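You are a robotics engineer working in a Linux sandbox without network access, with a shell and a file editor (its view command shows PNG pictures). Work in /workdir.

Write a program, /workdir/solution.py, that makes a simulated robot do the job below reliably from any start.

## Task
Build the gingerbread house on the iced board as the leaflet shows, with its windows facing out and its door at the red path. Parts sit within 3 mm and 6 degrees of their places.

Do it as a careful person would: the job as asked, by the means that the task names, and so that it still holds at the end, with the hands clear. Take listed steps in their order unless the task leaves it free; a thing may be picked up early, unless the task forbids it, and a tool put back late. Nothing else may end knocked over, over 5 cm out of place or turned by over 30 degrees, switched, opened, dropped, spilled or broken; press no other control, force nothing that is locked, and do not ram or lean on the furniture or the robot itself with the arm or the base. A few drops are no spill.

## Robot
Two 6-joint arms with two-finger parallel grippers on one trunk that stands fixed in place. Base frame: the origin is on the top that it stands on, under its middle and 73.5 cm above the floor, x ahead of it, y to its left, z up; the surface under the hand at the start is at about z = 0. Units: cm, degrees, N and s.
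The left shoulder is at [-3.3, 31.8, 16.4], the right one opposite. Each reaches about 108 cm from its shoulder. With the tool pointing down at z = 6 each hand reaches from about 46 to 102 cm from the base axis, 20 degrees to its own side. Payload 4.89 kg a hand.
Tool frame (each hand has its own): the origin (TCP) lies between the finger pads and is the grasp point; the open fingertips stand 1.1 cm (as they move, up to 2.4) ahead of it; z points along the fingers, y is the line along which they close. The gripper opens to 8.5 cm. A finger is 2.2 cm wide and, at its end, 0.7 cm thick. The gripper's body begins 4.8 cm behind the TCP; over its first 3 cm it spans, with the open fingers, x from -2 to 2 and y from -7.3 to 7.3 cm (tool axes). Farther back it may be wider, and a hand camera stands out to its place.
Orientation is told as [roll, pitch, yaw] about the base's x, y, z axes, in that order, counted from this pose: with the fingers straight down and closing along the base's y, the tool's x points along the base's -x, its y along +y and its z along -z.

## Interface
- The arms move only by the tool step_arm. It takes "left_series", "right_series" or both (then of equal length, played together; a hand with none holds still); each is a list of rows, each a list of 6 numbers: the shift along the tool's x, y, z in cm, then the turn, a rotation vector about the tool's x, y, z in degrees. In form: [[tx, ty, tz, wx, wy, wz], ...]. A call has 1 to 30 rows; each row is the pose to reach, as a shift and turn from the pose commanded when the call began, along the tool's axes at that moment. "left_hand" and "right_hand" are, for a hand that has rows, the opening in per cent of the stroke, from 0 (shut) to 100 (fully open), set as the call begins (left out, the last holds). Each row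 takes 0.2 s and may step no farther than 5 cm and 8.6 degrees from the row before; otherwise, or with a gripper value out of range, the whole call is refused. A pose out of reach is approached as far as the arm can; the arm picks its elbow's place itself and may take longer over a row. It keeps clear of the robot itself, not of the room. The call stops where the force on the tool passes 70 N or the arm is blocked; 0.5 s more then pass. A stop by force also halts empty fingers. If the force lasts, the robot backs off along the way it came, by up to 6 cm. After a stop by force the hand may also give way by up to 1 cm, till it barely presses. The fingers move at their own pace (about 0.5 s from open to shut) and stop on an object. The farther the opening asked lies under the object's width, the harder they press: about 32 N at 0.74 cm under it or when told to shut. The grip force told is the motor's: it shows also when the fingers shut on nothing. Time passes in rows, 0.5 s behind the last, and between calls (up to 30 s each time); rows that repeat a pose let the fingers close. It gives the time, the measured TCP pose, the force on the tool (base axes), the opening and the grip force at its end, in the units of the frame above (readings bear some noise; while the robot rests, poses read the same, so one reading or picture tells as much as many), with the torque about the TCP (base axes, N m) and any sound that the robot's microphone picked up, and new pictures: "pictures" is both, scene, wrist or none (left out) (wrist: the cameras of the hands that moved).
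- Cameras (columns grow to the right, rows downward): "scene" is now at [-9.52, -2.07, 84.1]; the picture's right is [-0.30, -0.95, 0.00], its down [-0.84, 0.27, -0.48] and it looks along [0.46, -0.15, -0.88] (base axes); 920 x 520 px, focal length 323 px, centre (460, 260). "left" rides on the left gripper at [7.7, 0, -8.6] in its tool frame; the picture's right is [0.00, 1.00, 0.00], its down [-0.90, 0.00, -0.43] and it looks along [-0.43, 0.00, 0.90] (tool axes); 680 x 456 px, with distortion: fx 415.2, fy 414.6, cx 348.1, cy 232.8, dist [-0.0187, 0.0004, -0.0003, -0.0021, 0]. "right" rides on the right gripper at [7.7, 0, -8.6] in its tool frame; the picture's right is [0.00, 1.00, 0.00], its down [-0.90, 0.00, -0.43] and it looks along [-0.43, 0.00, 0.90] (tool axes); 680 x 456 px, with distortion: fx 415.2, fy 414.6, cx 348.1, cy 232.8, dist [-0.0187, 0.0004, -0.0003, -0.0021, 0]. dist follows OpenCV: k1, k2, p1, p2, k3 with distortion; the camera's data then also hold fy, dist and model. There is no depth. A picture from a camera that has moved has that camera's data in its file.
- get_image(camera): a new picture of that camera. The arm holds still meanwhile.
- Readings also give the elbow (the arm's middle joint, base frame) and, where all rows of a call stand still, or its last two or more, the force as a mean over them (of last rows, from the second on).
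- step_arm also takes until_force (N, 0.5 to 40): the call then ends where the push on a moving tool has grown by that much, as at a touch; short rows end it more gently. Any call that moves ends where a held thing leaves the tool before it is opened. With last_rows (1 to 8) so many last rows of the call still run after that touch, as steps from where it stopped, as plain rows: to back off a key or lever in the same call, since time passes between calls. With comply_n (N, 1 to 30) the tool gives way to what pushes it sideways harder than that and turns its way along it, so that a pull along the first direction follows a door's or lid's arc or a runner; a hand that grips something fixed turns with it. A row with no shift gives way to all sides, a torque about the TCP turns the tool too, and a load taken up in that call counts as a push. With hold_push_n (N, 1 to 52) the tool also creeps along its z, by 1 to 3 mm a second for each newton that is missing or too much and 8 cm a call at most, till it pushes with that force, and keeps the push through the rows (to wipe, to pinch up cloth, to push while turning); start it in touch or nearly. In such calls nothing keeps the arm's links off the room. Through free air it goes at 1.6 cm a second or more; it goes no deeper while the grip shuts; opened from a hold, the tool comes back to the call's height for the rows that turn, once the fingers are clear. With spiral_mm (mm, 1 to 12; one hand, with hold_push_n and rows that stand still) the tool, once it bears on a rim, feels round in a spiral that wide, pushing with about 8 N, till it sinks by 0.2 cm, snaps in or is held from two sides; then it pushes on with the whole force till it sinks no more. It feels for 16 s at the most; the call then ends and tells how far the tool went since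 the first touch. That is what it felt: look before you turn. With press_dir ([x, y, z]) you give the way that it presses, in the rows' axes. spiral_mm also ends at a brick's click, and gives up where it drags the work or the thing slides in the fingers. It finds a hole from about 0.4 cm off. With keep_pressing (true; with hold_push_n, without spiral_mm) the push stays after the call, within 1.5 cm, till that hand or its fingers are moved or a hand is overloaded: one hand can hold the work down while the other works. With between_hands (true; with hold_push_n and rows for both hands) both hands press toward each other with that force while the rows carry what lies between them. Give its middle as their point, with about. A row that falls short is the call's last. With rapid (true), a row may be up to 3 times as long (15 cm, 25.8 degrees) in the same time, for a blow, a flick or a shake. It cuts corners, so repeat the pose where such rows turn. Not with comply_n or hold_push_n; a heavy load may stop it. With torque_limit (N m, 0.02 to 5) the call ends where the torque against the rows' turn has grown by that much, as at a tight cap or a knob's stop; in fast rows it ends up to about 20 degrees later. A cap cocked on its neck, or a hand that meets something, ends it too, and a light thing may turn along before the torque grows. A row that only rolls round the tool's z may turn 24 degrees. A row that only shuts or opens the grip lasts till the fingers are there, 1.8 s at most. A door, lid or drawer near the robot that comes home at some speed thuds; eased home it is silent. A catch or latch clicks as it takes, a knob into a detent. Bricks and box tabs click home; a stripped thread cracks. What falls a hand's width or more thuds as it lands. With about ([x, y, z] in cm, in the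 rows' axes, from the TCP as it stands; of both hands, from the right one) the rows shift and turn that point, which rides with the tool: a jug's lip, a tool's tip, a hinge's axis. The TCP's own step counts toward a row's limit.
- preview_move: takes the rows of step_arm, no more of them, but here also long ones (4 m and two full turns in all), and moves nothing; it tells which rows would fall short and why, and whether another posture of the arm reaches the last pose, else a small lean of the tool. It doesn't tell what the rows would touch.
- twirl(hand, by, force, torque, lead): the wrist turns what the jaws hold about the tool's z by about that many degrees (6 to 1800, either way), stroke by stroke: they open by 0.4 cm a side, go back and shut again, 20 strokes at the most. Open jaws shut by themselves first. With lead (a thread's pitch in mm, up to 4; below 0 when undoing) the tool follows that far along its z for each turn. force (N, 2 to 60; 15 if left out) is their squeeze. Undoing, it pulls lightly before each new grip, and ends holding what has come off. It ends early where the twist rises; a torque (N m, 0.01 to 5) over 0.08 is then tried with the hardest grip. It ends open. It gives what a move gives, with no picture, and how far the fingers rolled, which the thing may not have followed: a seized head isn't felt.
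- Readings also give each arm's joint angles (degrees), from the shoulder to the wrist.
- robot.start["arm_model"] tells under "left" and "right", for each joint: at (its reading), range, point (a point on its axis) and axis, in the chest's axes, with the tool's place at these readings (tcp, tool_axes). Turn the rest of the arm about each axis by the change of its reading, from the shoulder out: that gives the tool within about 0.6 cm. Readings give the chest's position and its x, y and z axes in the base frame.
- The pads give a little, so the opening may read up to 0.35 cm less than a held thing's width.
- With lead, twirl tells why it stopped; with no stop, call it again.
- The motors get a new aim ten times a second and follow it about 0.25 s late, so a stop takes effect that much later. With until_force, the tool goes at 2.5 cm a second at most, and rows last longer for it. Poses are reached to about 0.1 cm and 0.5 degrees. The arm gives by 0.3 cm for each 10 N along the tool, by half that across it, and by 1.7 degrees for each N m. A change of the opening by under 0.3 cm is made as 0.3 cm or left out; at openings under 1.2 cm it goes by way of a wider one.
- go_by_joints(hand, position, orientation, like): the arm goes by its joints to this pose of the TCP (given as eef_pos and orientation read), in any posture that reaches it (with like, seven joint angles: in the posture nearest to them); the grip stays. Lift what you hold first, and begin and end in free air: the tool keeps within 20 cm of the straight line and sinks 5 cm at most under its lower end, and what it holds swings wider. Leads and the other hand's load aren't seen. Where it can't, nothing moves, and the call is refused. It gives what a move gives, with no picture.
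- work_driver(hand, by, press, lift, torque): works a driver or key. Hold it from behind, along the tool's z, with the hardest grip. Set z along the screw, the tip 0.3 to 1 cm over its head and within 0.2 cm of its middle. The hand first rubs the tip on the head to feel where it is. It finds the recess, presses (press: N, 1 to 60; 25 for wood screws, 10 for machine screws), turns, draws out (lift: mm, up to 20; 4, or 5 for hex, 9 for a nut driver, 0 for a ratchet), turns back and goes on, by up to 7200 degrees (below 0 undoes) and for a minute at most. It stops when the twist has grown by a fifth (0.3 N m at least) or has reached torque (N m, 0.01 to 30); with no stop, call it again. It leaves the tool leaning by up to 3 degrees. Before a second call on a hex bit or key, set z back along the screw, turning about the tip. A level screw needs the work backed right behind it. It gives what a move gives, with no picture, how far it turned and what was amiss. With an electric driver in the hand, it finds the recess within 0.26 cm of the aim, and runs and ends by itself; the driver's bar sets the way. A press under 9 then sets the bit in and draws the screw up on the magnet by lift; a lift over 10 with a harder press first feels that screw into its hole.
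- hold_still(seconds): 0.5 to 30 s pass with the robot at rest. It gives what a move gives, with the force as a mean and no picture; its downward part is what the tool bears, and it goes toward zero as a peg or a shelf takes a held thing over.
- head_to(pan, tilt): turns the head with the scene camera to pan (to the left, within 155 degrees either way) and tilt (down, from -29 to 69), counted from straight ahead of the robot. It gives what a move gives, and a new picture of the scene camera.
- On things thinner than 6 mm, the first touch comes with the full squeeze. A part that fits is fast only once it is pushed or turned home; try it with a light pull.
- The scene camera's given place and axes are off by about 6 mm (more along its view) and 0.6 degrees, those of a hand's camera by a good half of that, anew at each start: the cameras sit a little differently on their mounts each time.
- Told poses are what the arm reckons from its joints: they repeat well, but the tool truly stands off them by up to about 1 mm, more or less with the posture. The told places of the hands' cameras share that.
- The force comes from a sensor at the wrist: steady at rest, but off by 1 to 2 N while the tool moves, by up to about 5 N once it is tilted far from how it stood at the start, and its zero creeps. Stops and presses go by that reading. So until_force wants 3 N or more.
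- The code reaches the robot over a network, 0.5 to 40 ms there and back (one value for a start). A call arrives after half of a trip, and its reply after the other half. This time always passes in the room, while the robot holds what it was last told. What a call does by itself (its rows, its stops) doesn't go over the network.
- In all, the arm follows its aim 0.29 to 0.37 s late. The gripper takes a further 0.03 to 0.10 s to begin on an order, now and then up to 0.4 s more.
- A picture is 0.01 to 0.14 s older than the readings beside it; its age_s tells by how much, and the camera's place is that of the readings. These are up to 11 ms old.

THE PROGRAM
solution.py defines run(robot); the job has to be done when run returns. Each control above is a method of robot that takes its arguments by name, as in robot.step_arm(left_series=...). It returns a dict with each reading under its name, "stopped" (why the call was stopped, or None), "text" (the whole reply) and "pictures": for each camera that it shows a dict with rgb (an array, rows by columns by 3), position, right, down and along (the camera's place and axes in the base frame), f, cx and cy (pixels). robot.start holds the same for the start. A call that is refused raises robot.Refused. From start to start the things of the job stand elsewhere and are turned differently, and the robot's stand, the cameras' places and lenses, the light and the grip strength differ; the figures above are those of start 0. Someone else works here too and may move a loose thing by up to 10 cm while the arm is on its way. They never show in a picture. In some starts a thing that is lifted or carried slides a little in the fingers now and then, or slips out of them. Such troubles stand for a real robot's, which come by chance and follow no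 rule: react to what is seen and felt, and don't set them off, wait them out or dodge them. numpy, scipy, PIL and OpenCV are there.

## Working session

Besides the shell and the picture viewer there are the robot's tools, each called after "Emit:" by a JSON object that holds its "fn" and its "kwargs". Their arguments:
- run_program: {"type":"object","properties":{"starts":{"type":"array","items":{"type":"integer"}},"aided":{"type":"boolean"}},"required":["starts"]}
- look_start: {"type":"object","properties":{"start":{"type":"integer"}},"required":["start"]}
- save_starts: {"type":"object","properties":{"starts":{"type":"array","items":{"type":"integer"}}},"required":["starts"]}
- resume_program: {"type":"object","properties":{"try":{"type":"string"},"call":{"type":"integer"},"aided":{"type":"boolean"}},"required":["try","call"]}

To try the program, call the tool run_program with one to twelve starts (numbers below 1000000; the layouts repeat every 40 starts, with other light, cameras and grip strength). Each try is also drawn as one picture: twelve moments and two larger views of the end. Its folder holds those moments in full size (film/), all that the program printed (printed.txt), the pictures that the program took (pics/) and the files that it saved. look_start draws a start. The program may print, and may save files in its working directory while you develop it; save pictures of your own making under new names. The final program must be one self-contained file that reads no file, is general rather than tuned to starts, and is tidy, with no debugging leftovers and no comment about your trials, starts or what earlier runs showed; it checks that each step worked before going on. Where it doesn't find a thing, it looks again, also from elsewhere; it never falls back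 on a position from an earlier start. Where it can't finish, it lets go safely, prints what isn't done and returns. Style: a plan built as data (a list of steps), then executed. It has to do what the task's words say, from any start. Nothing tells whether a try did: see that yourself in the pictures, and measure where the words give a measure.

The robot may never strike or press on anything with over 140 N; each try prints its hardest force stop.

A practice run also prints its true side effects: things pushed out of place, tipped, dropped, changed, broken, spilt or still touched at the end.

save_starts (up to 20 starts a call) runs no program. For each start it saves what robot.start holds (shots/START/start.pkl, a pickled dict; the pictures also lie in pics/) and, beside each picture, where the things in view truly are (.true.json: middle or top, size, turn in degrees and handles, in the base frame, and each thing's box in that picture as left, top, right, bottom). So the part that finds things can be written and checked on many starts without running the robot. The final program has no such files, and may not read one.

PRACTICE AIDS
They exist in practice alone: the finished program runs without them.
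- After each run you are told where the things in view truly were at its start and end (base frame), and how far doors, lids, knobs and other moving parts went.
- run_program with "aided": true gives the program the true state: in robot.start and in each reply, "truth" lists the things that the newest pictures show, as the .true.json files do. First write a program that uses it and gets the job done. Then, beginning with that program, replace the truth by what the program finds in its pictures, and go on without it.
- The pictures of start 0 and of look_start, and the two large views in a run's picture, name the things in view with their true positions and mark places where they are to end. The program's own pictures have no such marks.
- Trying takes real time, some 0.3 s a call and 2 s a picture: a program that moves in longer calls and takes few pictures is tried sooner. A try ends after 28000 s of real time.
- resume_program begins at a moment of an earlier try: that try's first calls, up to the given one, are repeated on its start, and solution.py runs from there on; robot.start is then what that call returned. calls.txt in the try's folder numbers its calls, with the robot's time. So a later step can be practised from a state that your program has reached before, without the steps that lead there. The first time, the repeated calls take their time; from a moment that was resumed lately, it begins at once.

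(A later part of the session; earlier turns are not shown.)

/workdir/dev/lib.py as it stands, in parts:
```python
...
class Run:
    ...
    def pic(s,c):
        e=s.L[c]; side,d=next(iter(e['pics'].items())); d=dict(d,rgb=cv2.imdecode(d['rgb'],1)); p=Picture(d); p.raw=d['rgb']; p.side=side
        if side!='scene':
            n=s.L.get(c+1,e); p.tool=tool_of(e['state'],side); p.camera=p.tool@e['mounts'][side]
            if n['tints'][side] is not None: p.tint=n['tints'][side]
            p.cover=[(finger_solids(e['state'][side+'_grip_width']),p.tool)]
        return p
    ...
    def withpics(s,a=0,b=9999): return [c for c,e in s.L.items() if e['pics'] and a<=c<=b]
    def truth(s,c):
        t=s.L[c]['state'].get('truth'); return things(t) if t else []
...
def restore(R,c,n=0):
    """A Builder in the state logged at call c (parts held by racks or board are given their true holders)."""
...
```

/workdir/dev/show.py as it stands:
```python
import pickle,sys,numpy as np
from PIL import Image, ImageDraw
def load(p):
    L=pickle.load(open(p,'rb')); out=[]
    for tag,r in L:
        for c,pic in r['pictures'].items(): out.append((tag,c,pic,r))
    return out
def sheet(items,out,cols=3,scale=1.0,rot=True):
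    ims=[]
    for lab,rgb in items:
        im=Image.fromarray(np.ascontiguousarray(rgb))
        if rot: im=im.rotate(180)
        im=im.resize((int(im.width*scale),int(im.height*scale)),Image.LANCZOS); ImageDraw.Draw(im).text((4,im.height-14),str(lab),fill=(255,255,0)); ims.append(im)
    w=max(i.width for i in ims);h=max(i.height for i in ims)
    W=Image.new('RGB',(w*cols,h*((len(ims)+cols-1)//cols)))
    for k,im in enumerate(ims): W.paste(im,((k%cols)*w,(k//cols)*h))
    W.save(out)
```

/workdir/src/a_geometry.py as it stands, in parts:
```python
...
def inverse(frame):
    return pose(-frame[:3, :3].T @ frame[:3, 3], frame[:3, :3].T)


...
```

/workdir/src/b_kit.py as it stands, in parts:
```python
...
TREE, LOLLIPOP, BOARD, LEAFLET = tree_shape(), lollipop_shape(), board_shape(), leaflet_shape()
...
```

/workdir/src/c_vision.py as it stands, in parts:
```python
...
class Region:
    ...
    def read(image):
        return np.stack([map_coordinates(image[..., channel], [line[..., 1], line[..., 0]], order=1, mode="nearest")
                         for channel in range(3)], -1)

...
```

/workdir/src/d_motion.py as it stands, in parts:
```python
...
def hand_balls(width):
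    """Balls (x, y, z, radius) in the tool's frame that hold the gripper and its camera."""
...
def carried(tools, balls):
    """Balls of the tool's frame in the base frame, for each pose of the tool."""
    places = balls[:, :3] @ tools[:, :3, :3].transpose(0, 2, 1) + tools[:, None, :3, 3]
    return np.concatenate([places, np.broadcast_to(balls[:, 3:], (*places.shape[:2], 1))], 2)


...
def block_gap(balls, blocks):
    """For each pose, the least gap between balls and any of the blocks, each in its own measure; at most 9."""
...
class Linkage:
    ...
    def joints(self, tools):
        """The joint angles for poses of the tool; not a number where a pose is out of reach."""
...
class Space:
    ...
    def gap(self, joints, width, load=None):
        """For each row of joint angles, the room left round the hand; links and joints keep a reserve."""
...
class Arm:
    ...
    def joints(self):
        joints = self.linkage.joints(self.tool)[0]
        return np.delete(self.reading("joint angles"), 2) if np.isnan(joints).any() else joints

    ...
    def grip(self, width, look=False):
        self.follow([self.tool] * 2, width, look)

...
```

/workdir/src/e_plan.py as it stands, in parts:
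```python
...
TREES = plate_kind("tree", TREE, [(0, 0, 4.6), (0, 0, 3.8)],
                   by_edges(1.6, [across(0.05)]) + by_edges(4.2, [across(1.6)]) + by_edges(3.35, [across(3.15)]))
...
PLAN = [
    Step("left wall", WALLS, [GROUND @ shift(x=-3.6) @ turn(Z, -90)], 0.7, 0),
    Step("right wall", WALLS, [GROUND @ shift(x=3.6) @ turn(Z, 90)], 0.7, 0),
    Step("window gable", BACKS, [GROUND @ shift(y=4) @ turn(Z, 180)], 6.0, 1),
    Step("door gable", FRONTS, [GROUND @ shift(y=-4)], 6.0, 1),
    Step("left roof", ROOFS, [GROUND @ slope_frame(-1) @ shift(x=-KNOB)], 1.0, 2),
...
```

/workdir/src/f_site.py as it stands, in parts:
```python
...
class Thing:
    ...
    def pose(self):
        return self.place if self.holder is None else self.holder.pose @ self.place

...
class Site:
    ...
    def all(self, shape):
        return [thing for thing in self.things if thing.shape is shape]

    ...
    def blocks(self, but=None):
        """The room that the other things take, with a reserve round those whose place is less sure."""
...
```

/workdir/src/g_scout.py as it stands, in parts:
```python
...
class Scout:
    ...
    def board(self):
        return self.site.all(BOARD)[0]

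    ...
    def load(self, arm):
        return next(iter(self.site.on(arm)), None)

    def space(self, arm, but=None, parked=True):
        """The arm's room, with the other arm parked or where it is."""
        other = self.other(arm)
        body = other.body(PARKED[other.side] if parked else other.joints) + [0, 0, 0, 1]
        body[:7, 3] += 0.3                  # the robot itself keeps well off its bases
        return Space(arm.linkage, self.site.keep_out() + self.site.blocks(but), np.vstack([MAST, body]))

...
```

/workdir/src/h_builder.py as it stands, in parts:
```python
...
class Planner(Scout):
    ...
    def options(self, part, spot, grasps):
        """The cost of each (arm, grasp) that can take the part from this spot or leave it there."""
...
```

```bash
cd /workdir && cat src/c_vision.py | sed -n 1,330p
```

```text
# -------------------------------------------------------------------- vision

PALETTE = np.array(list(COLOURS.values()))
SPREAD = np.array([0.45, 0.1, 0.1])       # how much brightness, redness and blueness vary


class Picture:
    """A picture without distortion, and the camera that took it."""

    def __init__(self, data):
        self.lens = np.array([[data["f"], 0, data["cx"]], [0, data.get("fy", data["f"]), data["cy"]], [0, 0, 1]])
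        axes = np.c_[data["right"], data["down"], data["along"]]
        self.camera = pose(data["position"], Rotation.from_matrix(axes).as_matrix())
        self.rgb = cv2.undistort(np.asarray(data["rgb"], np.float32), self.lens, data.get("dist", np.zeros(5)))
        self.size = np.array(self.rgb.shape[1::-1])
        red, green, blue = np.log(cv2.GaussianBlur(self.rgb, (0, 0), 0.7) + 6).transpose(2, 0, 1)
        self.tone = np.dstack([green, red - green, blue - green])
        self.table, self.tint = self.table_tone()
        self.cover = []                     # the robot's own fingers, as (solids, pose)
        self.known_chances = None

    def table_tone(self):
        """The size and the tone of the largest bluish area."""
        tones = self.tone[::4, ::4].reshape(-1, 3)
        middle = np.array([5.05, -0.13, 0.075])
        for width in (0.1, 0.07, 0.04, 0.04):
            near = (np.abs(tones - middle) < [0.7, width, width]).all(1)
            middle = np.median(tones[near], axis=0) if near.sum() > 200 else middle
        return near.sum(), middle

    def chances(self):
        """For each pixel, how likely each colour is."""
        if self.known_chances is None:
            costs = [cv2.transform(cv2.transform(self.tone, likeness(tone, self.tint)) ** 2, np.ones((1, 3)))
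                     for tone in PALETTE]
            weights = np.exp(-0.5 * np.dstack(costs))
            weights /= weights.sum(2, keepdims=True) + 1e-3
            weights[..., COLOUR["orange"]] += weights[..., COLOUR["brown"]]     # as it looks in shade
            self.known_chances = weights.astype(np.float16)
        return self.known_chances

    def pixels(self, points, camera=None):
        seen = apply(inverse(self.camera if camera is None else camera), points.reshape(-1, 3)) @ self.lens.T
        return (seen[:, :2] / np.maximum(seen[:, 2:], 1e-3)).reshape(*points.shape[:-1], 2)

    def rays(self, pixels):
        return unit(np.c_[pixels, np.ones(len(pixels))] @ np.linalg.inv(self.lens).T) @ self.camera[:3, :3].T

    def on_level(self, pixels, height):
        rays = self.rays(pixels)
        return self.camera[:3, 3] + rays * ((height - self.camera[2, 3]) / np.minimum(rays[:, 2:], -1e-3))

    def holds(self, pixels, border=3):
        return ((pixels > border) & (pixels < self.size - 1 - border)).all(-1)

    def cast(self, pixels, scene):
        """The distance, colour and index of what each pixel shows, of a scene of (solids, pose)."""
        return cast_rays(self.camera[:3, 3], self.rays(pixels), scene + self.cover)


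def cast_rays(eye, rays, scene):
    depth, colour, owner = np.full(len(rays), np.inf), np.zeros(len(rays), int), np.full(len(rays), -1)
    for index, (solids, place) in enumerate(scene):
        for solid in solids:
            frame = place @ solid.frame
            toward = apply(frame, solid.middle) - eye
            near = np.flatnonzero(toward @ toward - (rays @ toward) ** 2 < solid.radius ** 2)
            if len(near):
                back = np.linalg.inv(frame)
                ways = rays[near] @ back[:3, :3].T
                way = solid.hit(apply(back, eye), unit(ways)) / np.linalg.norm(ways, axis=1)
                first = (way < depth[near]) & (way >= 0)
                near = near[first]
                depth[near], colour[near], owner[near] = way[first], COLOUR.get(solid.colour, -1), index
    return depth, colour, owner


def likeness(tone, tint):
    """Maps a pixel's tone to its deviations from a colour; strong colours vary more, most of all in strength."""
    strength = np.linalg.norm(tone[1:])
    red, blue = tone[1:] / strength if strength else (1, 0)
    scale = np.array([[1 / 0.42, 0, 0], [0, red, blue], [0, -blue, red]])
    scale[1:] /= [[0.055 + 0.2 * strength], [0.045 + 0.09 * strength]]
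    return np.c_[scale, -scale @ (tint + tone)]


def corners(shape):
    return np.vstack([apply(frame, list(product(*zip(low, high)))) for low, high, frame in shape.blocks])


def template(picture, shape, place, others=(), count=900):
    """Points on the thing and on the table just round it, with the colours that they should show."""
    outline = picture.pixels(apply(place, corners(shape)))
    low, high = outline.min(0), outline.max(0)
    rim = np.clip(0.15 * (high - low).min(), 4, 25)
    low, high = np.maximum(low - rim, 0), np.minimum(high + rim, picture.size)
    if (high - low < 3).any():
        return np.zeros((0, 3)), np.zeros(0, int)
    step = max(0.9, np.sqrt((high - low).prod() / count))
    grid = np.stack(np.meshgrid(*(np.arange(a, b, step) for a, b in zip(low, high))), -1)
    pixels = grid.reshape(-1, 2)
    depth, colour, owner = picture.cast(pixels, [(shape.solids, place), *others])
    reach = 2 * int(np.ceil(rim / step)) + 1
    near = cv2.dilate((owner == 0).reshape(grid.shape[:2]).astype(np.uint8), np.ones((reach, reach))).ravel()
    keep = (near > 0) & (owner <= 0) & (colour >= 0)
    points = np.where(owner[keep, None] == 0,
                      picture.camera[:3, 3] + picture.rays(pixels[keep]) * np.minimum(depth[keep, None], 1e4),
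                      picture.on_level(pixels[keep], 0))
    return points, colour[keep]


def agreement(picture, points, colours, shifts=np.zeros((1, 3))):
    """From 0 to 1, how well the picture shows the template at each shift."""
    counts = np.bincount(colours, minlength=len(COLOURS))
    if counts[1:].sum() < 8:
        return np.zeros(len(shifts))
    weights = counts[colours] ** -0.5
    pixels = np.rint(picture.pixels(points + shifts[:, None])).astype(int)
    columns, rows = np.clip(pixels, 0, picture.size - 1).transpose(2, 0, 1)
    return (picture.chances()[rows, columns, colours] * picture.holds(pixels, 0)) @ weights / weights.sum()


def seeds(picture, shape, height, others, region):
    """Places in the region where the picture shows about as much of the shape's key colour as the shape has."""
    mask = (picture.chances()[..., [COLOUR[name] for name in shape.key.split()]].sum(2) > 0.4).astype(np.uint8)
    _, labels, stats, pixels = cv2.connectedComponentsWithStats(cv2.dilate(mask, np.ones((3, 3))))
    patches = np.arange(len(stats))
    if shape.area[1] == np.inf:             # its colour may run into its surroundings
        pixels = picture.pixels(region.grid(6, height))
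        pixels = pixels[picture.holds(pixels)]
        patches = labels[pixels[:, 1].astype(int), pixels[:, 0].astype(int)]
    spots = picture.on_level(pixels, height)
    scale = np.linalg.norm(spots - picture.camera[:3, 3], axis=1) / picture.lens[0, 0]
    areas = stats[patches, cv2.CC_STAT_AREA] * scale ** 2
    fitting = (patches > 0) & (areas > shape.area[0]) & (areas < shape.area[1]) & region.holds(spots)
    return spots[fitting][picture.cast(pixels[fitting], list(others))[2] < 0]


@dataclass
class Region:
    """A rectangle on the table."""
    frame: np.ndarray
    low: tuple
    high: tuple

    def holds(self, points):
        local = apply(inverse(self.frame), points)[..., :2]
        return ((local >= self.low) & (local <= self.high)).all(-1)

    def grid(self, spacing, height=0.0):
        lines = [np.arange(low + spacing / 2, high, spacing) for low, high in zip(self.low, self.high)]
        return apply(self.frame, list(product(*lines, [0]))) * [1, 1, 0] + height * Z


def search(picture, shape, rests, region, others=()):
    """Where in the region the picture may show the shape: (agreement, pose), the best first."""
    def best_near(place, span, count):
        steps = np.linspace(-span, span, 7)
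        shifts = np.array(list(product(steps, steps, [0])))
        marks = agreement(picture, *template(picture, shape, place, others, count), shifts)
        return marks.max(), pose(shifts[marks.argmax()]) @ place

    rough, found, size = [], [], min(np.ptp(corners(shape), axis=0).max(), 25)
    for spot in seeds(picture, shape, apply(rests[0], shape.spot)[2], others, region):
        tries = [best_near(shift(*(spot - apply(place, shape.spot))[:2]) @ place, 0.3 + size / 9, 400)
                 for place in rests]
        rough += sorted(tries, key=lambda pair: -pair[0])[:4]
    for mark, place in sorted(rough, key=lambda pair: -pair[0])[:12]:
        for scale in (1, 0.5, 0.25) if mark > 0.25 else ():
            pivot = pose(apply(place, shape.spot))
            mark, place = max((best_near(pivot @ turn(Z, yaw * scale) @ inverse(pivot) @ place,
                                         scale * (0.2 + size / 18), 900) for yaw in (0, -7, 7)),
                              key=lambda pair: pair[0])
        found.append((mark, place))
    return sorted(found, key=lambda pair: -pair[0])


def borders(picture, shape, place, others, outline=False):
    """The thing's edges that part two colours in this view, or also all its outline: points, pixels, normals, colours."""
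    eye = picture.camera[:3, 3]
    spacing = 5 * np.linalg.norm(apply(place, shape.spot) - eye) / picture.lens[0, 0]
    points, along = [], []
    for solid in shape.solids:
        if solid.sharp:
            spots, ways = solid.edges(apply(inverse(place @ solid.frame), eye), spacing)
            points.append(apply(solid.frame, spots))
            along.append(ways @ solid.frame[:3, :3].T)
    points, along = np.vstack(points), np.vstack(along)
    pixels = picture.pixels(apply(place, points))
    normals = unit(picture.pixels(apply(place, points + 0.01 * along)) - pixels)[:, ::-1] * [1, -1]
    scene = [(shape.solids, place), *others]
    keep = picture.holds(pixels, 6)
    keep[keep] = (picture.cast(pixels[keep], scene)[0]
                  > np.linalg.norm(apply(place, points[keep]) - eye, axis=1) - 0.03)
    points, pixels, normals = points[keep], pixels[keep], normals[keep]
    probes = pixels + np.array([-2.2, -0.2, 0.2, 2.2])[:, None, None] * normals
    _, colours, owners = np.reshape(picture.cast(probes.reshape(-1, 2), scene), (3, 4, -1))

    def parted(far_a, a, b, far_b):
        return (a != b) & (a == far_a) & (b == far_b)

    keep = (parted(*colours) | outline & parted(*owners == 0)) & (colours.min(0) >= 0)
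    return points[keep], pixels[keep], normals[keep], *colours[1:3, keep].astype(int)


def find_borders(picture, pixels, normals, before, after, reach):
    """How far along its normal each border truly lies, and whether it shows at all."""
    steps = np.arange(-reach - 4, reach + 4.1, 0.5)
    line = pixels[:, None] + steps[:, None] * normals[:, None]

    def read(image):
        return np.stack([map_coordinates(image[..., channel], [line[..., 1], line[..., 0]], order=1, mode="nearest")
                         for channel in range(3)], -1)

    change = PALETTE[after] - PALETTE[before]
    probe = change / SPREAD ** 2
    tones = read(picture.tone) - (picture.tint + PALETTE[before])[:, None]
    profile = (tones * probe[:, None]).sum(2) / (change * probe).sum(1)[:, None]
    profile = uniform_filter1d(np.clip(profile, -0.4, 1.4), 3, axis=1)
    rise = (profile[:, 8:] - profile[:, :-8])[:, 4:-4]
    best = (np.minimum(rise, 1.2) - 0.25 * np.abs(steps[8:-8]) / reach).argmax(1)
    rows, middle = np.arange(len(best)), best + 8
    window = read(picture.rgb)[rows[:, None], middle[:, None] + np.arange(-8, 9)]
    contrast = window[:, 12:15].mean(1) - window[:, 2:5].mean(1)
    slope = uniform_filter1d(((window[:, 2:] - window[:, :-2]) * contrast[:, None]).sum(2), 3, axis=1)
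    peak = 3 + slope[:, 3:-3].argmax(1)
    left, top, right = (slope[rows, peak + i] for i in (-1, 0, 1))
    fine = np.clip(0.5 * (left - right) / np.minimum(left - 2 * top + right, -1e-6), -1, 1)
    return steps[middle] + 0.5 * (peak - 7 + fine), rise[rows, best] > 0.3


@dataclass
class Fit:
    values: np.ndarray
    doubt: np.ndarray               # the values' standard deviations
    share: float                    # of the expected borders, how many lie where they should
    count: int


def fit_views(shape, pictures, layout, doubt, slack, others=()):
    """Fits values, expected near zero within their doubts, so that the shape's borders match the pictures.

    layout(values) gives for each picture the thing's pose and the camera's; slack is how many cm
    the borders may be off at first.
    """
    doubt = np.maximum(np.asarray(doubt, float), 1e-4)
    values, share, count = np.zeros(len(doubt)), 0.0, 0
    stiffness = np.diag(doubt ** -2)
    place, camera = layout(values)[0]
    reach = slack * pictures[0].lens[0, 0] / np.linalg.norm(apply(place, shape.spot) - camera[:3, 3])
    for reach in [round(reach / 1.8 ** i) for i in range(6) if reach / 1.8 ** i > 3.5] + [3, 2]:
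        marks, count = [], 0
        for picture, (place, camera) in zip(pictures, layout(values)):
            picture = copy(picture)
            picture.camera = camera
            points, pixels, normals, before, after = borders(picture, shape, place, others)
            offsets, shown = find_borders(picture, pixels, normals, before, after, reach)
            marks.append((points[shown], (pixels + offsets[:, None] * normals)[shown], normals[shown]))
            count += len(points)

        def misses(trial):
            return np.concatenate([((picture.pixels(apply(place, points), camera) - goals) * normals).sum(1)
                                   for picture, (place, camera), (points, goals, normals)
                                   in zip(pictures, layout(trial), marks)])

        miss = misses(values)
        slopes = np.array([(misses(values + nudge) - miss) / 1e-3 for nudge in 1e-3 * np.eye(len(values))]).T
        for tolerance in np.array([0.6, 0.4, 0.25, 0.25]) * reach:
            weights = 1 / (1 + (miss / tolerance) ** 2) ** 2 / (0.5 * reach) ** 2
            stiffness = slopes.T @ (slopes * weights[:, None]) + np.diag(doubt ** -2)
            values = values - np.linalg.solve(stiffness, slopes.T @ (weights * miss) + values / doubt ** 2)
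            miss = misses(values)
        share = (np.abs(miss) < 1.2).sum() / max(count, 12)
    return Fit(values, np.sqrt(np.diag(np.linalg.inv(stiffness))), share, count)


def fit_pose(shape, pictures, place, doubt, slack, others=(), axes=None):
    """Refines a pose. The doubts are those of a shift and turn in the given frame, else on the table."""
    axes = pose(place[:3, 3]) if axes is None else axes
    rest = inverse(axes) @ place
    fit = fit_views(shape, pictures, lambda row: [(axes @ from_row(row) @ rest, each.camera) for each in pictures],
                    doubt, slack, others)
    return axes @ from_row(fit.values) @ rest, fit


def identify(picture, shape, rests, region, others=()):
    """The likeliest pose of the shape in the region, and from 0 to 1 how well the picture bears it out."""
    best, tried = (None, 0.0), []
    for mark, place in search(picture, shape, rests, region, others):
        if len(tried) < 4 and mark > 0.3 and all((np.array(apart(place, old)) > (1.5, 20)).any() for old in tried):
            tried.append(place)
            best = max(best, judge(picture, shape, place, others), key=lambda pair: pair[1])
    return best


def judge(picture, shape, place, others):
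    """Refines the pose of a thing on the table, and tells from 0 to 1 how well the picture bears it out."""
    slack = 0.02 * np.linalg.norm(place[:3, 3] - picture.camera[:3, 3])
    place, fit = fit_pose(shape, [picture], place, (1, 1, 0.3 * slack, 0.4, 0.4, 5), slack, others)
    mark = fit.share * agreement(picture, *template(picture, shape, place, others, 2500))[0]
    return place, mark * in_view(picture, shape, place, others) * min(1, 0.5 / fit.doubt[:2].max())


def in_view(picture, shape, place, others):
    """1 where at least half of the thing's lower outline lies in plain view, else less."""
    points = apply(place, corners(shape))
    points = points[points[:, 2] < 8]
    pixels = picture.pixels(points)
    clear = picture.cast(pixels, list(others))[0] > np.linalg.norm(points - picture.camera[:3, 3], axis=1) - 1
    return min(1.0, 2 * np.mean(picture.holds(pixels) & clear))


def path_shown(pictures, place):
    """How much red the pictures show where a board in this pose has its path."""
    spots = Region(place, (-1.5, -8.5), (1.5, -4.5)).grid(0.25, 2.1)
    return sum(agreement(picture, spots, np.full(len(spots), COLOUR["red"]))[0] for picture in pictures)


def fit_held(shape, pictures, place, pinch, grip, others):
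    """A held part's pose after any slide between the pads, and the share of its borders that bear that out."""
    doubt = np.maximum(grip.play * [0.3, 0, 0.4, 3, 5, 3], 0.06)
    rest, thinned = inverse(pinch) @ place, 0.07 / grip.width          # the pads make it look thinner

    def fit_from(start):
        def layout(row):
            squeezed = from_row(start + row[:6]) @ np.diag([1, 1 - thinned + row[6], 1, 1])
            return [(pinch @ squeezed @ rest, each.camera) for each in pictures]
```

```bash
cd /workdir && cat dev/zoom.py dev/gset.py dev/gev.py; python dev/zoom.py tree 037_start79:246,247,252,253
```

```text
# zoom.py name run:call ... : crops round the held (or named) part, with the model's edges
exec(open('/workdir/dev/lib.py').read())
ims=[]
for x in sys.argv[2:]:
    run,c=x.split(':'); R=Run(run)
    for c in [k for y in c.split(',') for k in (R.withpics(*map(int,y.split('-'))) if '-' in y else [int(y)])]:
        if not R.L[c]['pics']: continue
        p=R.pic(c)
        th=[t for t in R.L[c]['things'] if sys.argv[1] in t[0]]; th=[t for t in th if t[2] in('left','right')] or th
        name,T,h=th[0]; sh=SH[name]; box=crop_box(p,sh,T,30); s=min(310/(box[2:]-box[:2]).max(),6)
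        im=draw(p,[(sh,T)],s,box); ims.append((f'{run[4:]} {c} {p.side}',im))
sheet(ims,'/tmp/a.png',4,1,False)
# collects first-attempt gauge events of logged runs into dev/gset.pkl
exec(open('/workdir/dev/lib.py').read())
out=[]
for r in sorted(os.listdir('runs')):
    if not os.path.exists(f'runs/{r}/log.pkl') or int(r[:3])<14 or 22<int(r[:3])<34: continue
    try: R=Run(r)
    except Exception as e: continue
    for c in R.withpics():
        e=R.L[c]
        if 'things' not in e or 'bench' not in e or not e['stack'] or e['stack'][-1]!='post_watcher' or c+1 not in R.L or not R.L[c+1]['pics']: continue
        held=[t for t in e['things'] if t[2] in('left','right')]
        if not held: continue
        name,T,h=held[0]; cs=corners(SH[name]); mid=apply(T,(cs.min(0)+cs.max(0))/2)
        near=[t for k in (c,c+1) for t in R.truth(k) if t['name']==name]
        t=min(near,key=lambda t:np.linalg.norm(t['centre']-mid)) if near else None
        tool=tool_of(e['state'],h)
        out.append(dict(run=r,c=c,L={k:R.L[k] for k in (c,c+1,c+2) if k in R.L},name=name,side=h,true=t,off=None if t is None else (t['centre']-mid)@tool[:3,:3],
             dt=None if t is None else t['tilt']-np.degrees(np.arccos(min(1,abs(T[2,2]))))))
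pickle.dump(out,open('dev/gset.pkl','wb'))
for n in SH:
    E=[e for e in out if e['name']==n]
    if E: print(n,len(E),' | '.join(f"{e['run'][1:3]}s{e['run'][9:]}:{e['c']} {np.round(e['off'][[0,2]],2)} {e['dt']:.0f}" for e in E if e['true'] and (np.abs(e['off']).max()>.2 or abs(e['dt'])>2)))
# gev.py part [nperturb] : evaluates the gauge on dev/gset.pkl
exec(open('/workdir/dev/lib.py').read())
def event(e):
    R=Run.__new__(Run); R.L=e['L']; c=e['c']; b=restore(R,c+1); arm=b.arms[e['side']=='right']; w=b.other(arm); part=b.site.on(arm)[0]; part.grasp=part.kind.grasps[0]
    p,q=R.pic(c),R.pic(c+1); p.cover=p.cover+arm.cover()
    holder=min([t for t in b.site.things if t.shape in(BOARD,PLATE_RACK,TREE_RACK)],key=lambda t:np.linalg.norm(t.middle-part.middle))
    seen,share=b.site.measure([p],holder,(0.15,0.15,0.12,0.15,0.15,0.3),(0.3,))
    if share>.42: p.camera=holder.pose@inverse(seen)@p.camera
    return b,arm,part,[p,q]
def foot(part,T): return apply(T,corners(part.shape)[:,2].min()*Z)
def err(arm,part,ref):
    A=arm.tool[:3,:3]; d=(foot(part,part.pose)-foot(part,ref)); r=to_row(inverse(arm.tool)@part.pose@inverse(ref)@arm.tool)
    return np.linalg.norm(d[:2]),d[2],r[4]
if os.environ.get("NG"): exec(open("/workdir/dev/"+os.environ["NG"]).read())
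E=pickle.load(open('/workdir/dev/gset.pkl','rb'))
if __name__=='__main__':
  N=int(sys.argv[2]) if len(sys.argv)>2 else 3; rng=np.random.default_rng(1); allr=[]
  for e in [e for e in E if sys.argv[1] in e['name'] and not ('tree' in e['name'] and '13' in e['run'][4:] and e['c']>400)][::int(sys.argv[3]) if len(sys.argv)>3 else 1]:
    b,arm,part,pics=event(e); ref=part.pose; pinch=arm.tool@shift(z=PINCH); t=time.process_time()
    b.gauge(arm,part,pics); s='%.2f %5.2f %5.1f'%err(arm,part,ref); was=e['true'] and (np.abs(e['off']).max()>.2 or abs(e['dt'])>2)
    if e['true']:
        cs=corners(part.shape); m=lambda T:apply(T,(cs.min(0)+cs.max(0))/2); tl=lambda T:np.degrees(np.arccos(min(1,abs(T[2,2]))))
        s+=' true-dr %s %.0f true-g %s %.0f'%(np.round(e['true']['centre']-m(ref),2),e['true']['tilt']-tl(ref),np.round(e['true']['centre']-m(part.pose),2),e['true']['tilt']-tl(part.pose))
    ref=part.pose if was or os.environ.get('SELF') else ref
    out=[]
    for k in range(N):
        row=[0,0,0,0,rng.choice([-8,8]),0] if k%2==0 else [0,0,0,0,0,0]
        P=pinch@from_row(row)@inverse(pinch)@ref
        if k%2 or k==2: P=pose(rng.uniform(.25,1.1)*unit(Z-arm.tool[:3,1]*arm.tool[2,1]))@P
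        part.put(P); b.gauge(arm,part,pics); out.append(err(arm,part,ref))
    allr+=out
    print(f"{e['run'][1:3]}s{e['run'][9:]}:{e['c']}".ljust(10),s,'SLID' if was else '','|',' | '.join('%.2f %5.2f %5.1f'%o for o in out),'%.0fs'%((time.process_time()-t)/(N+1)),*(['%.0f/%d %.0f'%(d[0][1],d[0][2],d[1][1]) for d in DBG[-N-1:]] if 'DBG' in globals() else []),flush=True)
  a=np.abs(allr); print('perturbed: foot ok',(a[:,0]<.15).mean().round(2),'z ok',(a[:,1]<.15).mean().round(2),'pitch ok',(a[:,2]<2.5).mean().round(2))
```

```bash
cd /workdir && sed -n 330,420p src/c_vision.py
```

```text
        fit = fit_views(shape, pictures, layout, [*doubt, 0.02 + 0.5 * thinned], 0.6, others)
        return pinch @ from_row((start + fit.values[:6]) * grip.play) @ rest, fit.share

    best = fit_from(np.zeros(6))
    for z, pitch in ((0.7, 0), (1.4, 0), (0.3, 9), (0.3, -9), (-0.6, 0)) if best[1] < 0.75 else ():
        slid, share = fit_from(np.array([0, 0, z, 0, pitch, 0]))
        best = (slid, share) if share > best[1] + 0.05 else best
    return best


def crests(picture):
    """For each pixel, how much it lies on the crest of an edge, by the edge's normal: the terms xx, 2 xy and yy."""
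    smooth = cv2.GaussianBlur(picture.rgb, (0, 0), 0.7)
    across, down = (cv2.Sobel(smooth, -1, *order, scale=1 / 8) for order in ((1, 0), (0, 1)))
    terms = np.dstack([(across ** 2).sum(2), 2 * (across * down).sum(2), (down ** 2).sum(2)])
    return terms / np.maximum(cv2.dilate(terms[..., 0] + terms[..., 2], np.ones((5, 5))), 16)[..., None]


def trace(shape, pictures, place, pivot, reach, others):
    """Follows a small part by trying its edges, whatever their colours, at every shift and turn within reach.

    The reach is a row about the pivot. Gives the best pose, and from 0 to 1 how well the pictures bear it out.
    """
    rest, images, steps = inverse(pivot) @ place, [crests(each) for each in pictures], np.repeat([0.1, 1.7], 3)
    expected = max(20, sum(len(borders(each, shape, place, others, True)[0]) for each in pictures))

    def rate(middle, counts, scale, blur):
        rows = middle + scale * steps * list(product(*(range(-count, count + 1) for count in counts)))
        axes = Rotation.from_rotvec(rows[:, 3:], degrees=True).as_matrix().transpose(0, 2, 1)
        hits = [np.zeros((len(rows), 0))]
        for picture, image in zip(pictures, images):
            points, _, normals, _, _ = borders(picture, shape, pivot @ from_row(middle) @ rest, others, True)
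            if len(points):
                pixels = picture.pixels(apply(pivot, apply(rest, points) @ axes + rows[:, None, :3]))
                terms = cv2.remap(cv2.GaussianBlur(image, (0, 0), blur), np.float32(pixels), None, cv2.INTER_LINEAR)
                hits.append((terms * normals[:, [0, 0, 1]] * normals[:, [0, 1, 1]]).sum(2))
        shares = np.hstack(hits).sum(1) / max(np.hstack(hits).shape[1], 0.8 * expected)
        return rows, expected * shares - np.minimum((rows / steps) ** 2, 2).sum(1), shares

    def refine(row):
        for count, scale, blur in ((3, 0.4, 1.0), (2, 0.15, 0.6)):
            rows, marks, shares = rate(row, count * (np.array(reach) > 0), scale, blur)
            row = rows[marks.argmax()]
        return marks.max(), pivot @ from_row(row) @ rest, min(1.0, 1.5 * shares[marks.argmax()])

    rows, marks, _ = rate(np.zeros(6), (reach / steps).astype(int), 1, 1.5)
    found = [refine(np.zeros(6))]
    for _ in range(6):
        found.append(refine(rows[marks.argmax()]))
        marks[(np.abs(rows - rows[marks.argmax()]) < 2.5 * steps).all(1)] = -np.inf
    return max(found, key=lambda each: each[0])[1:]

def insight(picture, shape, place, pinch, others):
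    """How much this view would tell about each way in which a held part can slide between the pads, as a matrix."""
    points, pixels, normals, _, _ = borders(picture, shape, place, others, shape in SMALL)
    reach = np.linalg.norm(apply(inverse(pinch) @ place, corners(shape)), axis=1).max()
    slides = [pinch @ slide @ inverse(pinch) @ place for slide in (shift(x=0.3), shift(z=0.3), turn(Y, 20 / reach))]
    slopes = np.array([((picture.pixels(apply(slid, points)) - pixels) * normals).sum(1) for slid in slides])
    return slopes @ slopes.T / (4 + 0.15 * len(points))


# ------------------------------------------------------ parts that have fallen

def surface(shape, count=220):
    """Points over the shape, their colours, and their outward directions, each as long as its area."""
    low, high = corners(shape).min(0), corners(shape).max(0)
    size, found = high - low, []
    cells = np.ceil(size / np.sqrt(2 * size @ np.roll(size, 1) / count))
    for axis, sign in product(range(3), (1, -1)):
        counts, outward = np.where(np.arange(3) == axis, 1, cells), sign * np.eye(3)[axis]
        eye = (low + high) / 2 + 500 * outward
        rays = unit(low + size * list(product(*((np.arange(n) + 0.5) / n for n in counts))) - eye)
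        depth, colour, owner = cast_rays(eye, rays, [(shape.solids, np.eye(4))])
        area = np.prod(size / counts) / size[axis]
        found += [(eye + ray * way, tone, area * outward)
                  for ray, way, tone in zip(rays[owner == 0], depth[owner == 0], colour[owner == 0])]
    return map(np.array, zip(*found))


def block_distance(points, low, high):
    """How far points lie outside a box; below 0 inside it."""
    out = np.maximum(low - points, points - high)
    return np.sqrt((np.maximum(out, 0) ** 2).sum(-1)) + np.minimum(out.max(-1), 0)


class Clearance:
    """How far places round a spot lie from the table and the known things."""
    STEP = 0.3

    def __init__(self, spot, blocks):
```

View /tmp/a.png

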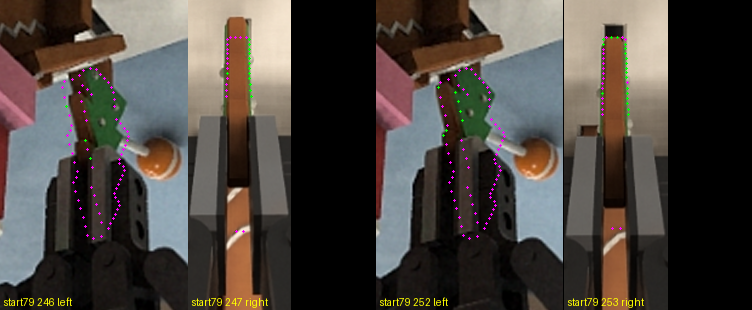

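```bash
cd /workdir && python dev/gset.py 2>&1 | cut -c1-1500
```

```text
gingerbread wall 46 22s15:51 [0.02 0.56] -0 | 22s15:89 [0.15 0.16] 4 | 22s3:37 [-0.04  0.55] -0 | 34s13:57 [0.07 0.21] 2 | 34s7:60 [-0.13  0.17] 3 | 34s9:58 [-0.05  0.2 ] 4 | 35s0:78 [0.1 0.2] 3 | 36s54:228 [-0.04  0.6 ] 2 | 37s58:63 [0.15 0.25] 3
door gable 23 22s15:129 [0.04 0.2 ] -1 | 34s6:92 [0.08 0.44] -0 | 37s49:111 [-0.   0.4] -0
window gable 23 34s7:80 [0.02 0.43] -0 | 37s49:90 [-0.02  0.56] -0 | 37s55:94 [-0.01  2.61] -0 | 37s71:74 [-0.04  1.1 ] -0
gingerbread roof 40 34s3:169 [-0.02  0.26] -1 | 34s3:191 [0.3  0.25] 2 | 35s0:170 [0.04 0.76] -2 | 37s71:136 [-0.04  0.41] -4 | 37s79:120 [-0.04  0.31] -1
pink ridge wafer 19 
red chimney 20 
biscuit tree 59 22s13:355 [-0.05 -0.04] 4 | 22s13:531 [ 0.36 -0.41] 6 | 22s13:792 [-0.21  0.12] 6 | 22s13:812 [-0.05  0.27] 2 | 22s13:963 [ 0.21 -0.18] 3 | 22s3:232 [-0.02  1.45] -0 | 22s6:202 [-0.05  0.17] 3 | 34s6:259 [-0.    0.35] -0 | 37s58:241 [-0.02  0.25] 1 | 37s79:246 [-0.03  1.48] -0
orange lollipop 19 21s1:266 [-0.07 -0.09] 3 | 22s8:330 [-0.15  0.26] 7 | 34s7:343 [-0.01 -0.01] 3 | 34s7:438 [-0.09 -0.01] 4
```

```bash
cd /workdir && awk '/do right tree/{n++} n>=2' runs/037_start79/trace.txt | grep -v "measure\|identify" | sed 's/^ *//' | cut -c1-170 | sed -n 1,75p
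```

```text
[257 733s] do right tree
[257 733s] clear_hands 
[257 733s] deliver right tree tree<48.59,-60.45,0.36 h-89.8 t0.1>
[257 733s] set_in right tree tree<48.59,-60.45,0.36 h-89.8 t0.1>
[257 733s] hover right tree tree<48.59,-60.45,0.36 h-89.8 t0.1>
[259 740s]   . right w 0.39 f 0.1 F [-0.1, 0.0, -0.3] z 10.76 stopped in row 5 (right hand): the held thing left the tool; the comma 
[259 740s]   TRUE held off (tool) [-13.04   0.06   5.49] yaw -86.0 tilt 90 vs <48.15,-57.46,4.77 h-90.0 t0.3>
[259 740s] SETBACK in hover the right arm was stopped on its way
[260 742s] retrieve tree
[261 744s]   . right w 8.51 f 0.0 F [-0.3, 0.0, -0.3] z 18.73  
[266 761s] seek  -> (<44.75,-44.74,2.24 h94.2 t88.7> 0.59) cpu5.6
[266 761s] NOTED tree <44.75,-44.74,2.24 h94.2 t88.7> askew True depth 0.0 (array([ 0.06, -0.  ,  0.08]), -86.0, 90)
[266 761s] inspect 
[271 787s] sits (   ) tree -> True 
[271 787s] sits (   ) chimney -> True 
[271 787s] SETBACK in choose found no way to reach the tree
[271 787s] do right tree
[271 787s] clear_hands 
[271 787s] retrieve tree
[277 812s] seek  -> (<44.83,-44.73,2.26 h93.8 t88.4> 0.62) 
[277 812s] NOTED tree <44.83,-44.73,2.26 h93.8 t88.4> askew True depth 0.0 (array([-0.03,  0.01,  0.05]), -86.0, 90)
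[277 812s] inspect 
[283 833s] sits (   ) tree -> True 
[283 833s] sits (   ) chimney -> True 
[283 833s] SETBACK in choose found no way to reach the tree
[283 833s] do right tree
[283 833s] clear_hands 
[283 833s] retrieve tree
[289 860s] seek  -> (<44.80,-44.75,2.28 h94.3 t88.7> 0.61) 
[289 860s] NOTED tree <44.80,-44.75,2.28 h94.3 t88.7> askew True depth 0.0 (array([0.01, 0.01, 0.04]), -86.0, 90)
[289 860s] inspect 
[295 884s] sits (   ) tree -> True 
[295 884s] sits (   ) chimney -> True 
[295 884s] SETBACK in choose found no way to reach the tree
[295 884s] do right tree
[295 884s] clear_hands 
[295 884s] retrieve tree
[301 909s] seek  -> (<44.82,-44.73,2.27 h93.7 t88.1> 0.61) 
[301 909s] NOTED tree <44.82,-44.73,2.27 h93.7 t88.1> askew True depth 0.0 (array([-0.01,  0.02,  0.02]), -86.0, 90)
[301 909s] inspect 
[307 930s] sits (   ) tree -> True 
[307 930s] sits (   ) chimney -> True 
[307 930s] SETBACK in choose found no way to reach the tree
[307 930s] do right tree
[307 930s] clear_hands 
[307 930s] retrieve tree
[313 957s] seek  -> (<44.83,-44.74,2.28 h94.0 t88.5> 0.61) 
[313 957s] NOTED tree <44.83,-44.74,2.28 h94.0 t88.5> askew True depth 0.0 (array([-0.02,  0.01,  0.04]), -86.0, 90)
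[313 957s] inspect 
[319 977s] sits (   ) tree -> True 
[319 977s] sits (   ) chimney -> True 
[319 977s] SETBACK in choose found no way to reach the tree
[319 977s] do right tree
[319 977s] clear_hands 
[319 977s] retrieve tree
[325 1004s] seek  -> (<44.84,-44.71,2.32 h93.5 t89.1> 0.61) cpu5.7
[325 1004s] NOTED tree <44.84,-44.71,2.32 h93.5 t89.1> askew True depth 0.0 (array([-0.03,  0.01,  0.02]), -86.0, 90)
[325 1004s] inspect 
[331 1029s] sits (   ) tree -> True 
[331 1029s] sits (   ) chimney -> True 
[331 1029s] SETBACK in choose found no way to reach the tree
[331 1029s] do right tree
[331 1029s] clear_hands 
[331 1029s] retrieve tree
[337 1056s] seek  -> (<44.81,-44.72,2.28 h94.1 t88.7> 0.61) 
[337 1056s] NOTED tree <44.81,-44.72,2.28 h94.1 t88.7> askew True depth 0.0 (array([-0.  , -0.01,  0.04]), -86.0, 90)
[337 1056s] inspect 
[343 1080s] sits (   ) tree -> True 
[343 1080s] sits (   ) chimney -> True 
[343 1080s] SETBACK in choose found no way to reach the tree
[343 1080s] do right tree
[343 1080s] clear_hands 
[343 1080s] retrieve tree
[349 1104s] seek  -> (<44.82,-44.73,2.27 h93.5 t88.3> 0.62) 
[349 1104s] NOTED tree <44.82,-44.73,2.27 h93.5 t88.3> askew True depth 0.0 (array([-0.01,  0.03,  0.03]), -86.0, 90)
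```

```bash
cd /workdir && cat > /tmp/t79.py <<'E'
exec(open('/workdir/dev/lib.py').read())
R=Run('037_start79')
b=restore(R,272)
for t in b.site.things:
    if t.holder is not None and t.holder.shape is BOARD: t.step=PLAN[0]
part=[t for t in b.site.all(TREE) if t.holder is None][0]
e=R.L[277]; 
print(part.pose, inverse(b.board.pose)@part.pose)
part.askew=True
gs=TREES.grasps+TREES.rescues
tk=b.options(part,part,gs); print(len(tk))
for (a,g),c in sorted(tk.items(),key=lambda x:x[1])[:12]: print(a.side,g.grip.width,(part.pose@g.place)[:3,2:].T.round(2).tolist(),round(c,1))
for arm in b.arms:
    sp=b.space(arm,part); out=[]
    for g in TREES.rescues:
        T=part.pose@g.place
        if T[2,2]>-.9: continue
        hand=carried(T[None],hand_balls(g.grip.opening)); 
        gaps=[block_gap(hand,[bl])[0] for bl in sp.blocks]; k=int(np.argmin(gaps))
        out.append((round(float(sp.gap(arm.linkage.joints(T),g.grip.opening)[0]),2),g.grip.width,round(float(T[0,2]),2),round(float(T[1,2]),2),round(float(min(gaps)),2),np.round(sp.blocks[k][1],1).tolist()))
    for o in sorted(out,reverse=True)[:5]: print(arm.side,o)
p=R.pic(263); cv2.imwrite('/tmp/a.png',np.hstack([R.pic(c).raw[...,::-1] for c in R.withpics(262,266)[:2]]))
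E
python /tmp/t79.py
```

```text
[[ -0.073  -0.022   0.997  44.752]
 [  0.997  -0.02    0.072 -44.739]
 [  0.019   1.      0.023   2.245]
 [  0.      0.      0.      1.   ]] [[-0.995  0.022 -0.093 10.036]
 [-0.094 -0.021  0.995  4.304]
 [ 0.02   1.     0.023  2.262]
 [ 0.     0.     0.     1.   ]]
2
right 3.35 [[-0.25, -0.0, -0.97], [48.55, -44.51, 4.82]] 5.5
right 3.35 [[-0.25, -0.0, -0.97], [48.51, -44.51, 4.67]] 6.8
left (-99.0, 4.2, 0.3, 0.04, -0.89, [3.4, 5.8, 0.6])
left (-99.0, 4.2, 0.3, 0.04, -0.89, [3.4, 5.8, 0.6])
left (-99.0, 4.2, 0.3, 0.04, -0.89, [3.0, 0.3, 0.0])
left (-99.0, 4.2, 0.3, 0.04, -0.89, [3.0, 0.3, 0.0])
left (-99.0, 4.2, 0.3, 0.04, -0.9, [3.4, 5.8, 0.6])
right (0.52, 3.35, -0.25, -0.0, 0.52, [12.5, 9.0, 2.1])
right (0.38, 3.35, -0.25, -0.0, 0.38, [12.5, 9.0, 2.1])
right (-0.07, 3.35, -0.12, 0.01, -0.07, [3.4, 5.8, 0.6])
right (-0.07, 3.35, -0.12, 0.01, -0.07, [3.4, 5.8, 0.6])
right (-0.09, 3.35, -0.12, 0.01, -0.09, [3.4, 5.8, 0.6])Traceback (most recent call last):
  File "/tmp/t79.py", line 22, in <module>
    p=R.pic(263); cv2.imwrite('/tmp/a.png',np.hstack([R.pic(c).raw[...,::-1] for c in R.withpics(262,266)[:2]]))
  File "<string>", line 43, in pic
StopIteration
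```

View /tmp/a.png

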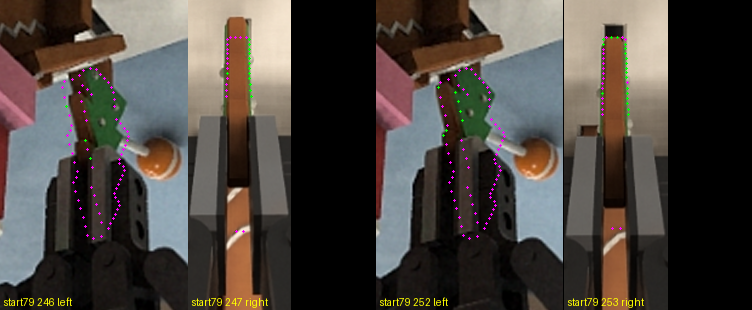

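```bash
cd /workdir && for r in runs/034* runs/037*; do echo "$r: $(awk '/take (left|right) chimney/{f=1} /deliver|SETBACK/{f=0} f' $r/trace.txt | grep -E '\. (left|right) w [12]\.' | sed -E 's/.*\[([0-9]+) .*(left|right) w ([0-9.]+) f ([0-9.]+) F (\[[^]]*\]) z ([0-9.]+) *(.{0,8}).*/\1:\3,\4,\7/' | tr '\n' ' ')"; done; python - <<'E'
import json,glob
for f in glob.glob('/workdir/shots/[0-3]/pics/000_scene.true.json'):
    t=json.load(open(f)); t=t['things'] if isinstance(t,dict) else t
    print([ {k:v for k,v in x.items() if k not in('box',)} for x in t if 'chimney' in x['name']])
E
```

```text
runs/034_start13: 210:2.35,0.0, 211:1.97,2.5, 
runs/034_start15: 
runs/034_start3: 
runs/034_start6: 231:2.44,0.1, 232:1.96,3.7, 
runs/034_start7: 213:2.38,0.1, 214:1.95,2.6, 
runs/034_start9: 203:2.36,0.1, 204:1.96,2.9, 
runs/037_start43: 184:2.36,0.1, 185:1.95,3.0, 
runs/037_start47: 279:2.35,0.1, 280:1.97,1.1, 281:2.45,0.1, 282:1.97,1.7, 306:2.41,0.0, 307:1.9,0.7,stopped  308:2.45,0.1, 309:1.9,1.2, 333:2.41,0.1, 334:1.97,0.6, 335:2.45,0.0, 336:1.9,2.4, 
runs/037_start49: 204:2.44,0.1, 205:1.96,2.9, 
runs/037_start55: 203:2.44,0.1, 204:1.96,3.9, 
runs/037_start58: 215:2.43,0.1, 216:1.96,3.5, 
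runs/037_start71: 188:2.44,0.1, 189:1.97,3.4, 
runs/037_start72: 217:2.44,0.1, 218:1.96,2.7, 
runs/037_start79: 178:2.41,0.0, 179:1.85,0.1,stopped  180:2.44,0.0, 181:1.85,0.0, 201:2.44,0.0, 202:1.96,3.8, 
[{'name': 'red chimney', 'centre': [13.6, -8.9, 1.5], 'size': [2.0, 2.0, 3.0], 'yaw': 167.0, 'tilt': 0, 'foot_top_z': [0.0, 3.0]}]
[{'name': 'red chimney', 'centre': [28.6, -2.5, 1.5], 'size': [2.0, 2.0, 3.0], 'yaw': -41.0, 'tilt': 0, 'foot_top_z': [0.0, 3.0]}]
[{'name': 'red chimney', 'centre': [21.3, -13.6, 1.5], 'size': [2.0, 2.0, 3.0], 'yaw': -3.0, 'tilt': 0, 'foot_top_z': [0.0, 3.0]}]
[{'name': 'red chimney', 'centre': [20.5, -22.3, 1.5], 'size': [2.0, 2.0, 3.0], 'yaw': 16.0, 'tilt': 0, 'foot_top_z': [0.0, 3.0]}]
```

```bash
cd /workdir && python - <<'E'
exec(open('/workdir/dev/lib.py').read())
R=Run('037_start79')
for c in (178,179,180,181,201,202):
    s=R.L[c]['state']; print(c,R.L[c]['args'],s['stopped'],s['right_grip_width'],s['right_finger_force'],s['clock'],[(t['centre'],t['yaw']) for t in R.truth(c) if 'chim' in t['name']])
print(R.L[179]['state']['text'][:900])
E
python dev/zoom.py chimney 037_start79:175,176,198,199
```

```text
178 {'right_hand': 28.30188679245283, 'pictures': 'none'} None 2.41 0.0 521.7 [([29.3, -65.8, 1.5], 21.0)]
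179 {'right_hand': 21.933962264150942, 'pictures': 'none'} stopped in row 2 (right hand): the held thing left the tool; the commanded pose is now the measured one 1.85 0.1 523.2 [([29.3, -65.9, 1.5], 20.0)]
180 {'right_hand': 28.30188679245283, 'pictures': 'none'} None 2.44 0.0 524.4 [([29.3, -65.9, 1.5], 20.0)]
181 {'right_hand': 21.580188679245282, 'pictures': 'none'} None 1.85 0.0 525.7 [([29.3, -65.9, 1.5], 20.0)]
201 {'right_hand': 28.30188679245283, 'pictures': 'none'} None 2.44 0.0 600.0 [([29.3, -65.9, 1.5], 20.0)]
202 {'right_hand': 21.933962264150942, 'pictures': 'none'} None 1.96 3.8 601.2 [([29.3, -65.9, 1.5], 21.0)]
clock: 523.2
left_eef_pos: [42.79, 28.56, 43.54]
left_orientation: [0.4, 0.2, 0.1]
left_contact_force: [1.2, 0.5, -0.2]
left_mean force: [1.15, 0.46, -0.17]
left_moment: [-0.05, 0.15, 0.0]
left_grip_width: 3.56
left_finger_force: 0.0
left_joint angles: [0.3, -14.8, 0.0, 89.6, 74.6, 90.4, 0.4]
left_elbow: [-4.91, 41.41, 57.48]
right_eef_pos: [29.31, -65.94, 3.32]
right_orientation: [-0.1, 0.2, 19.7]
right_contact_force: [0.3, 0.1, 0.1]
right_mean force: [0.26, -0.08, 0.29]
right_moment: [-0.01, 0.06, 0.0]
right_grip_width: 1.85
right_finger_force: 0.1
right_joint angles: [-69.2, -4.0, 0.0, 147.0, 143.0, 90.2, -88.9]
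right_elbow: [5.58, -39.0, 58.8]
right joints allow a turn about the tool's z of: [260.0, -80.0]
chest position: [0.0, 0.01, 16.39]
chest axes: [[1.0, 0.0, 0.0], [0.0, 1.0, 0.0], [0.0, 0.0, 1.0]]
head pan, tilt: [-25.1, 58.0]
stopped in row 2 (right hand): the held thing left 
```

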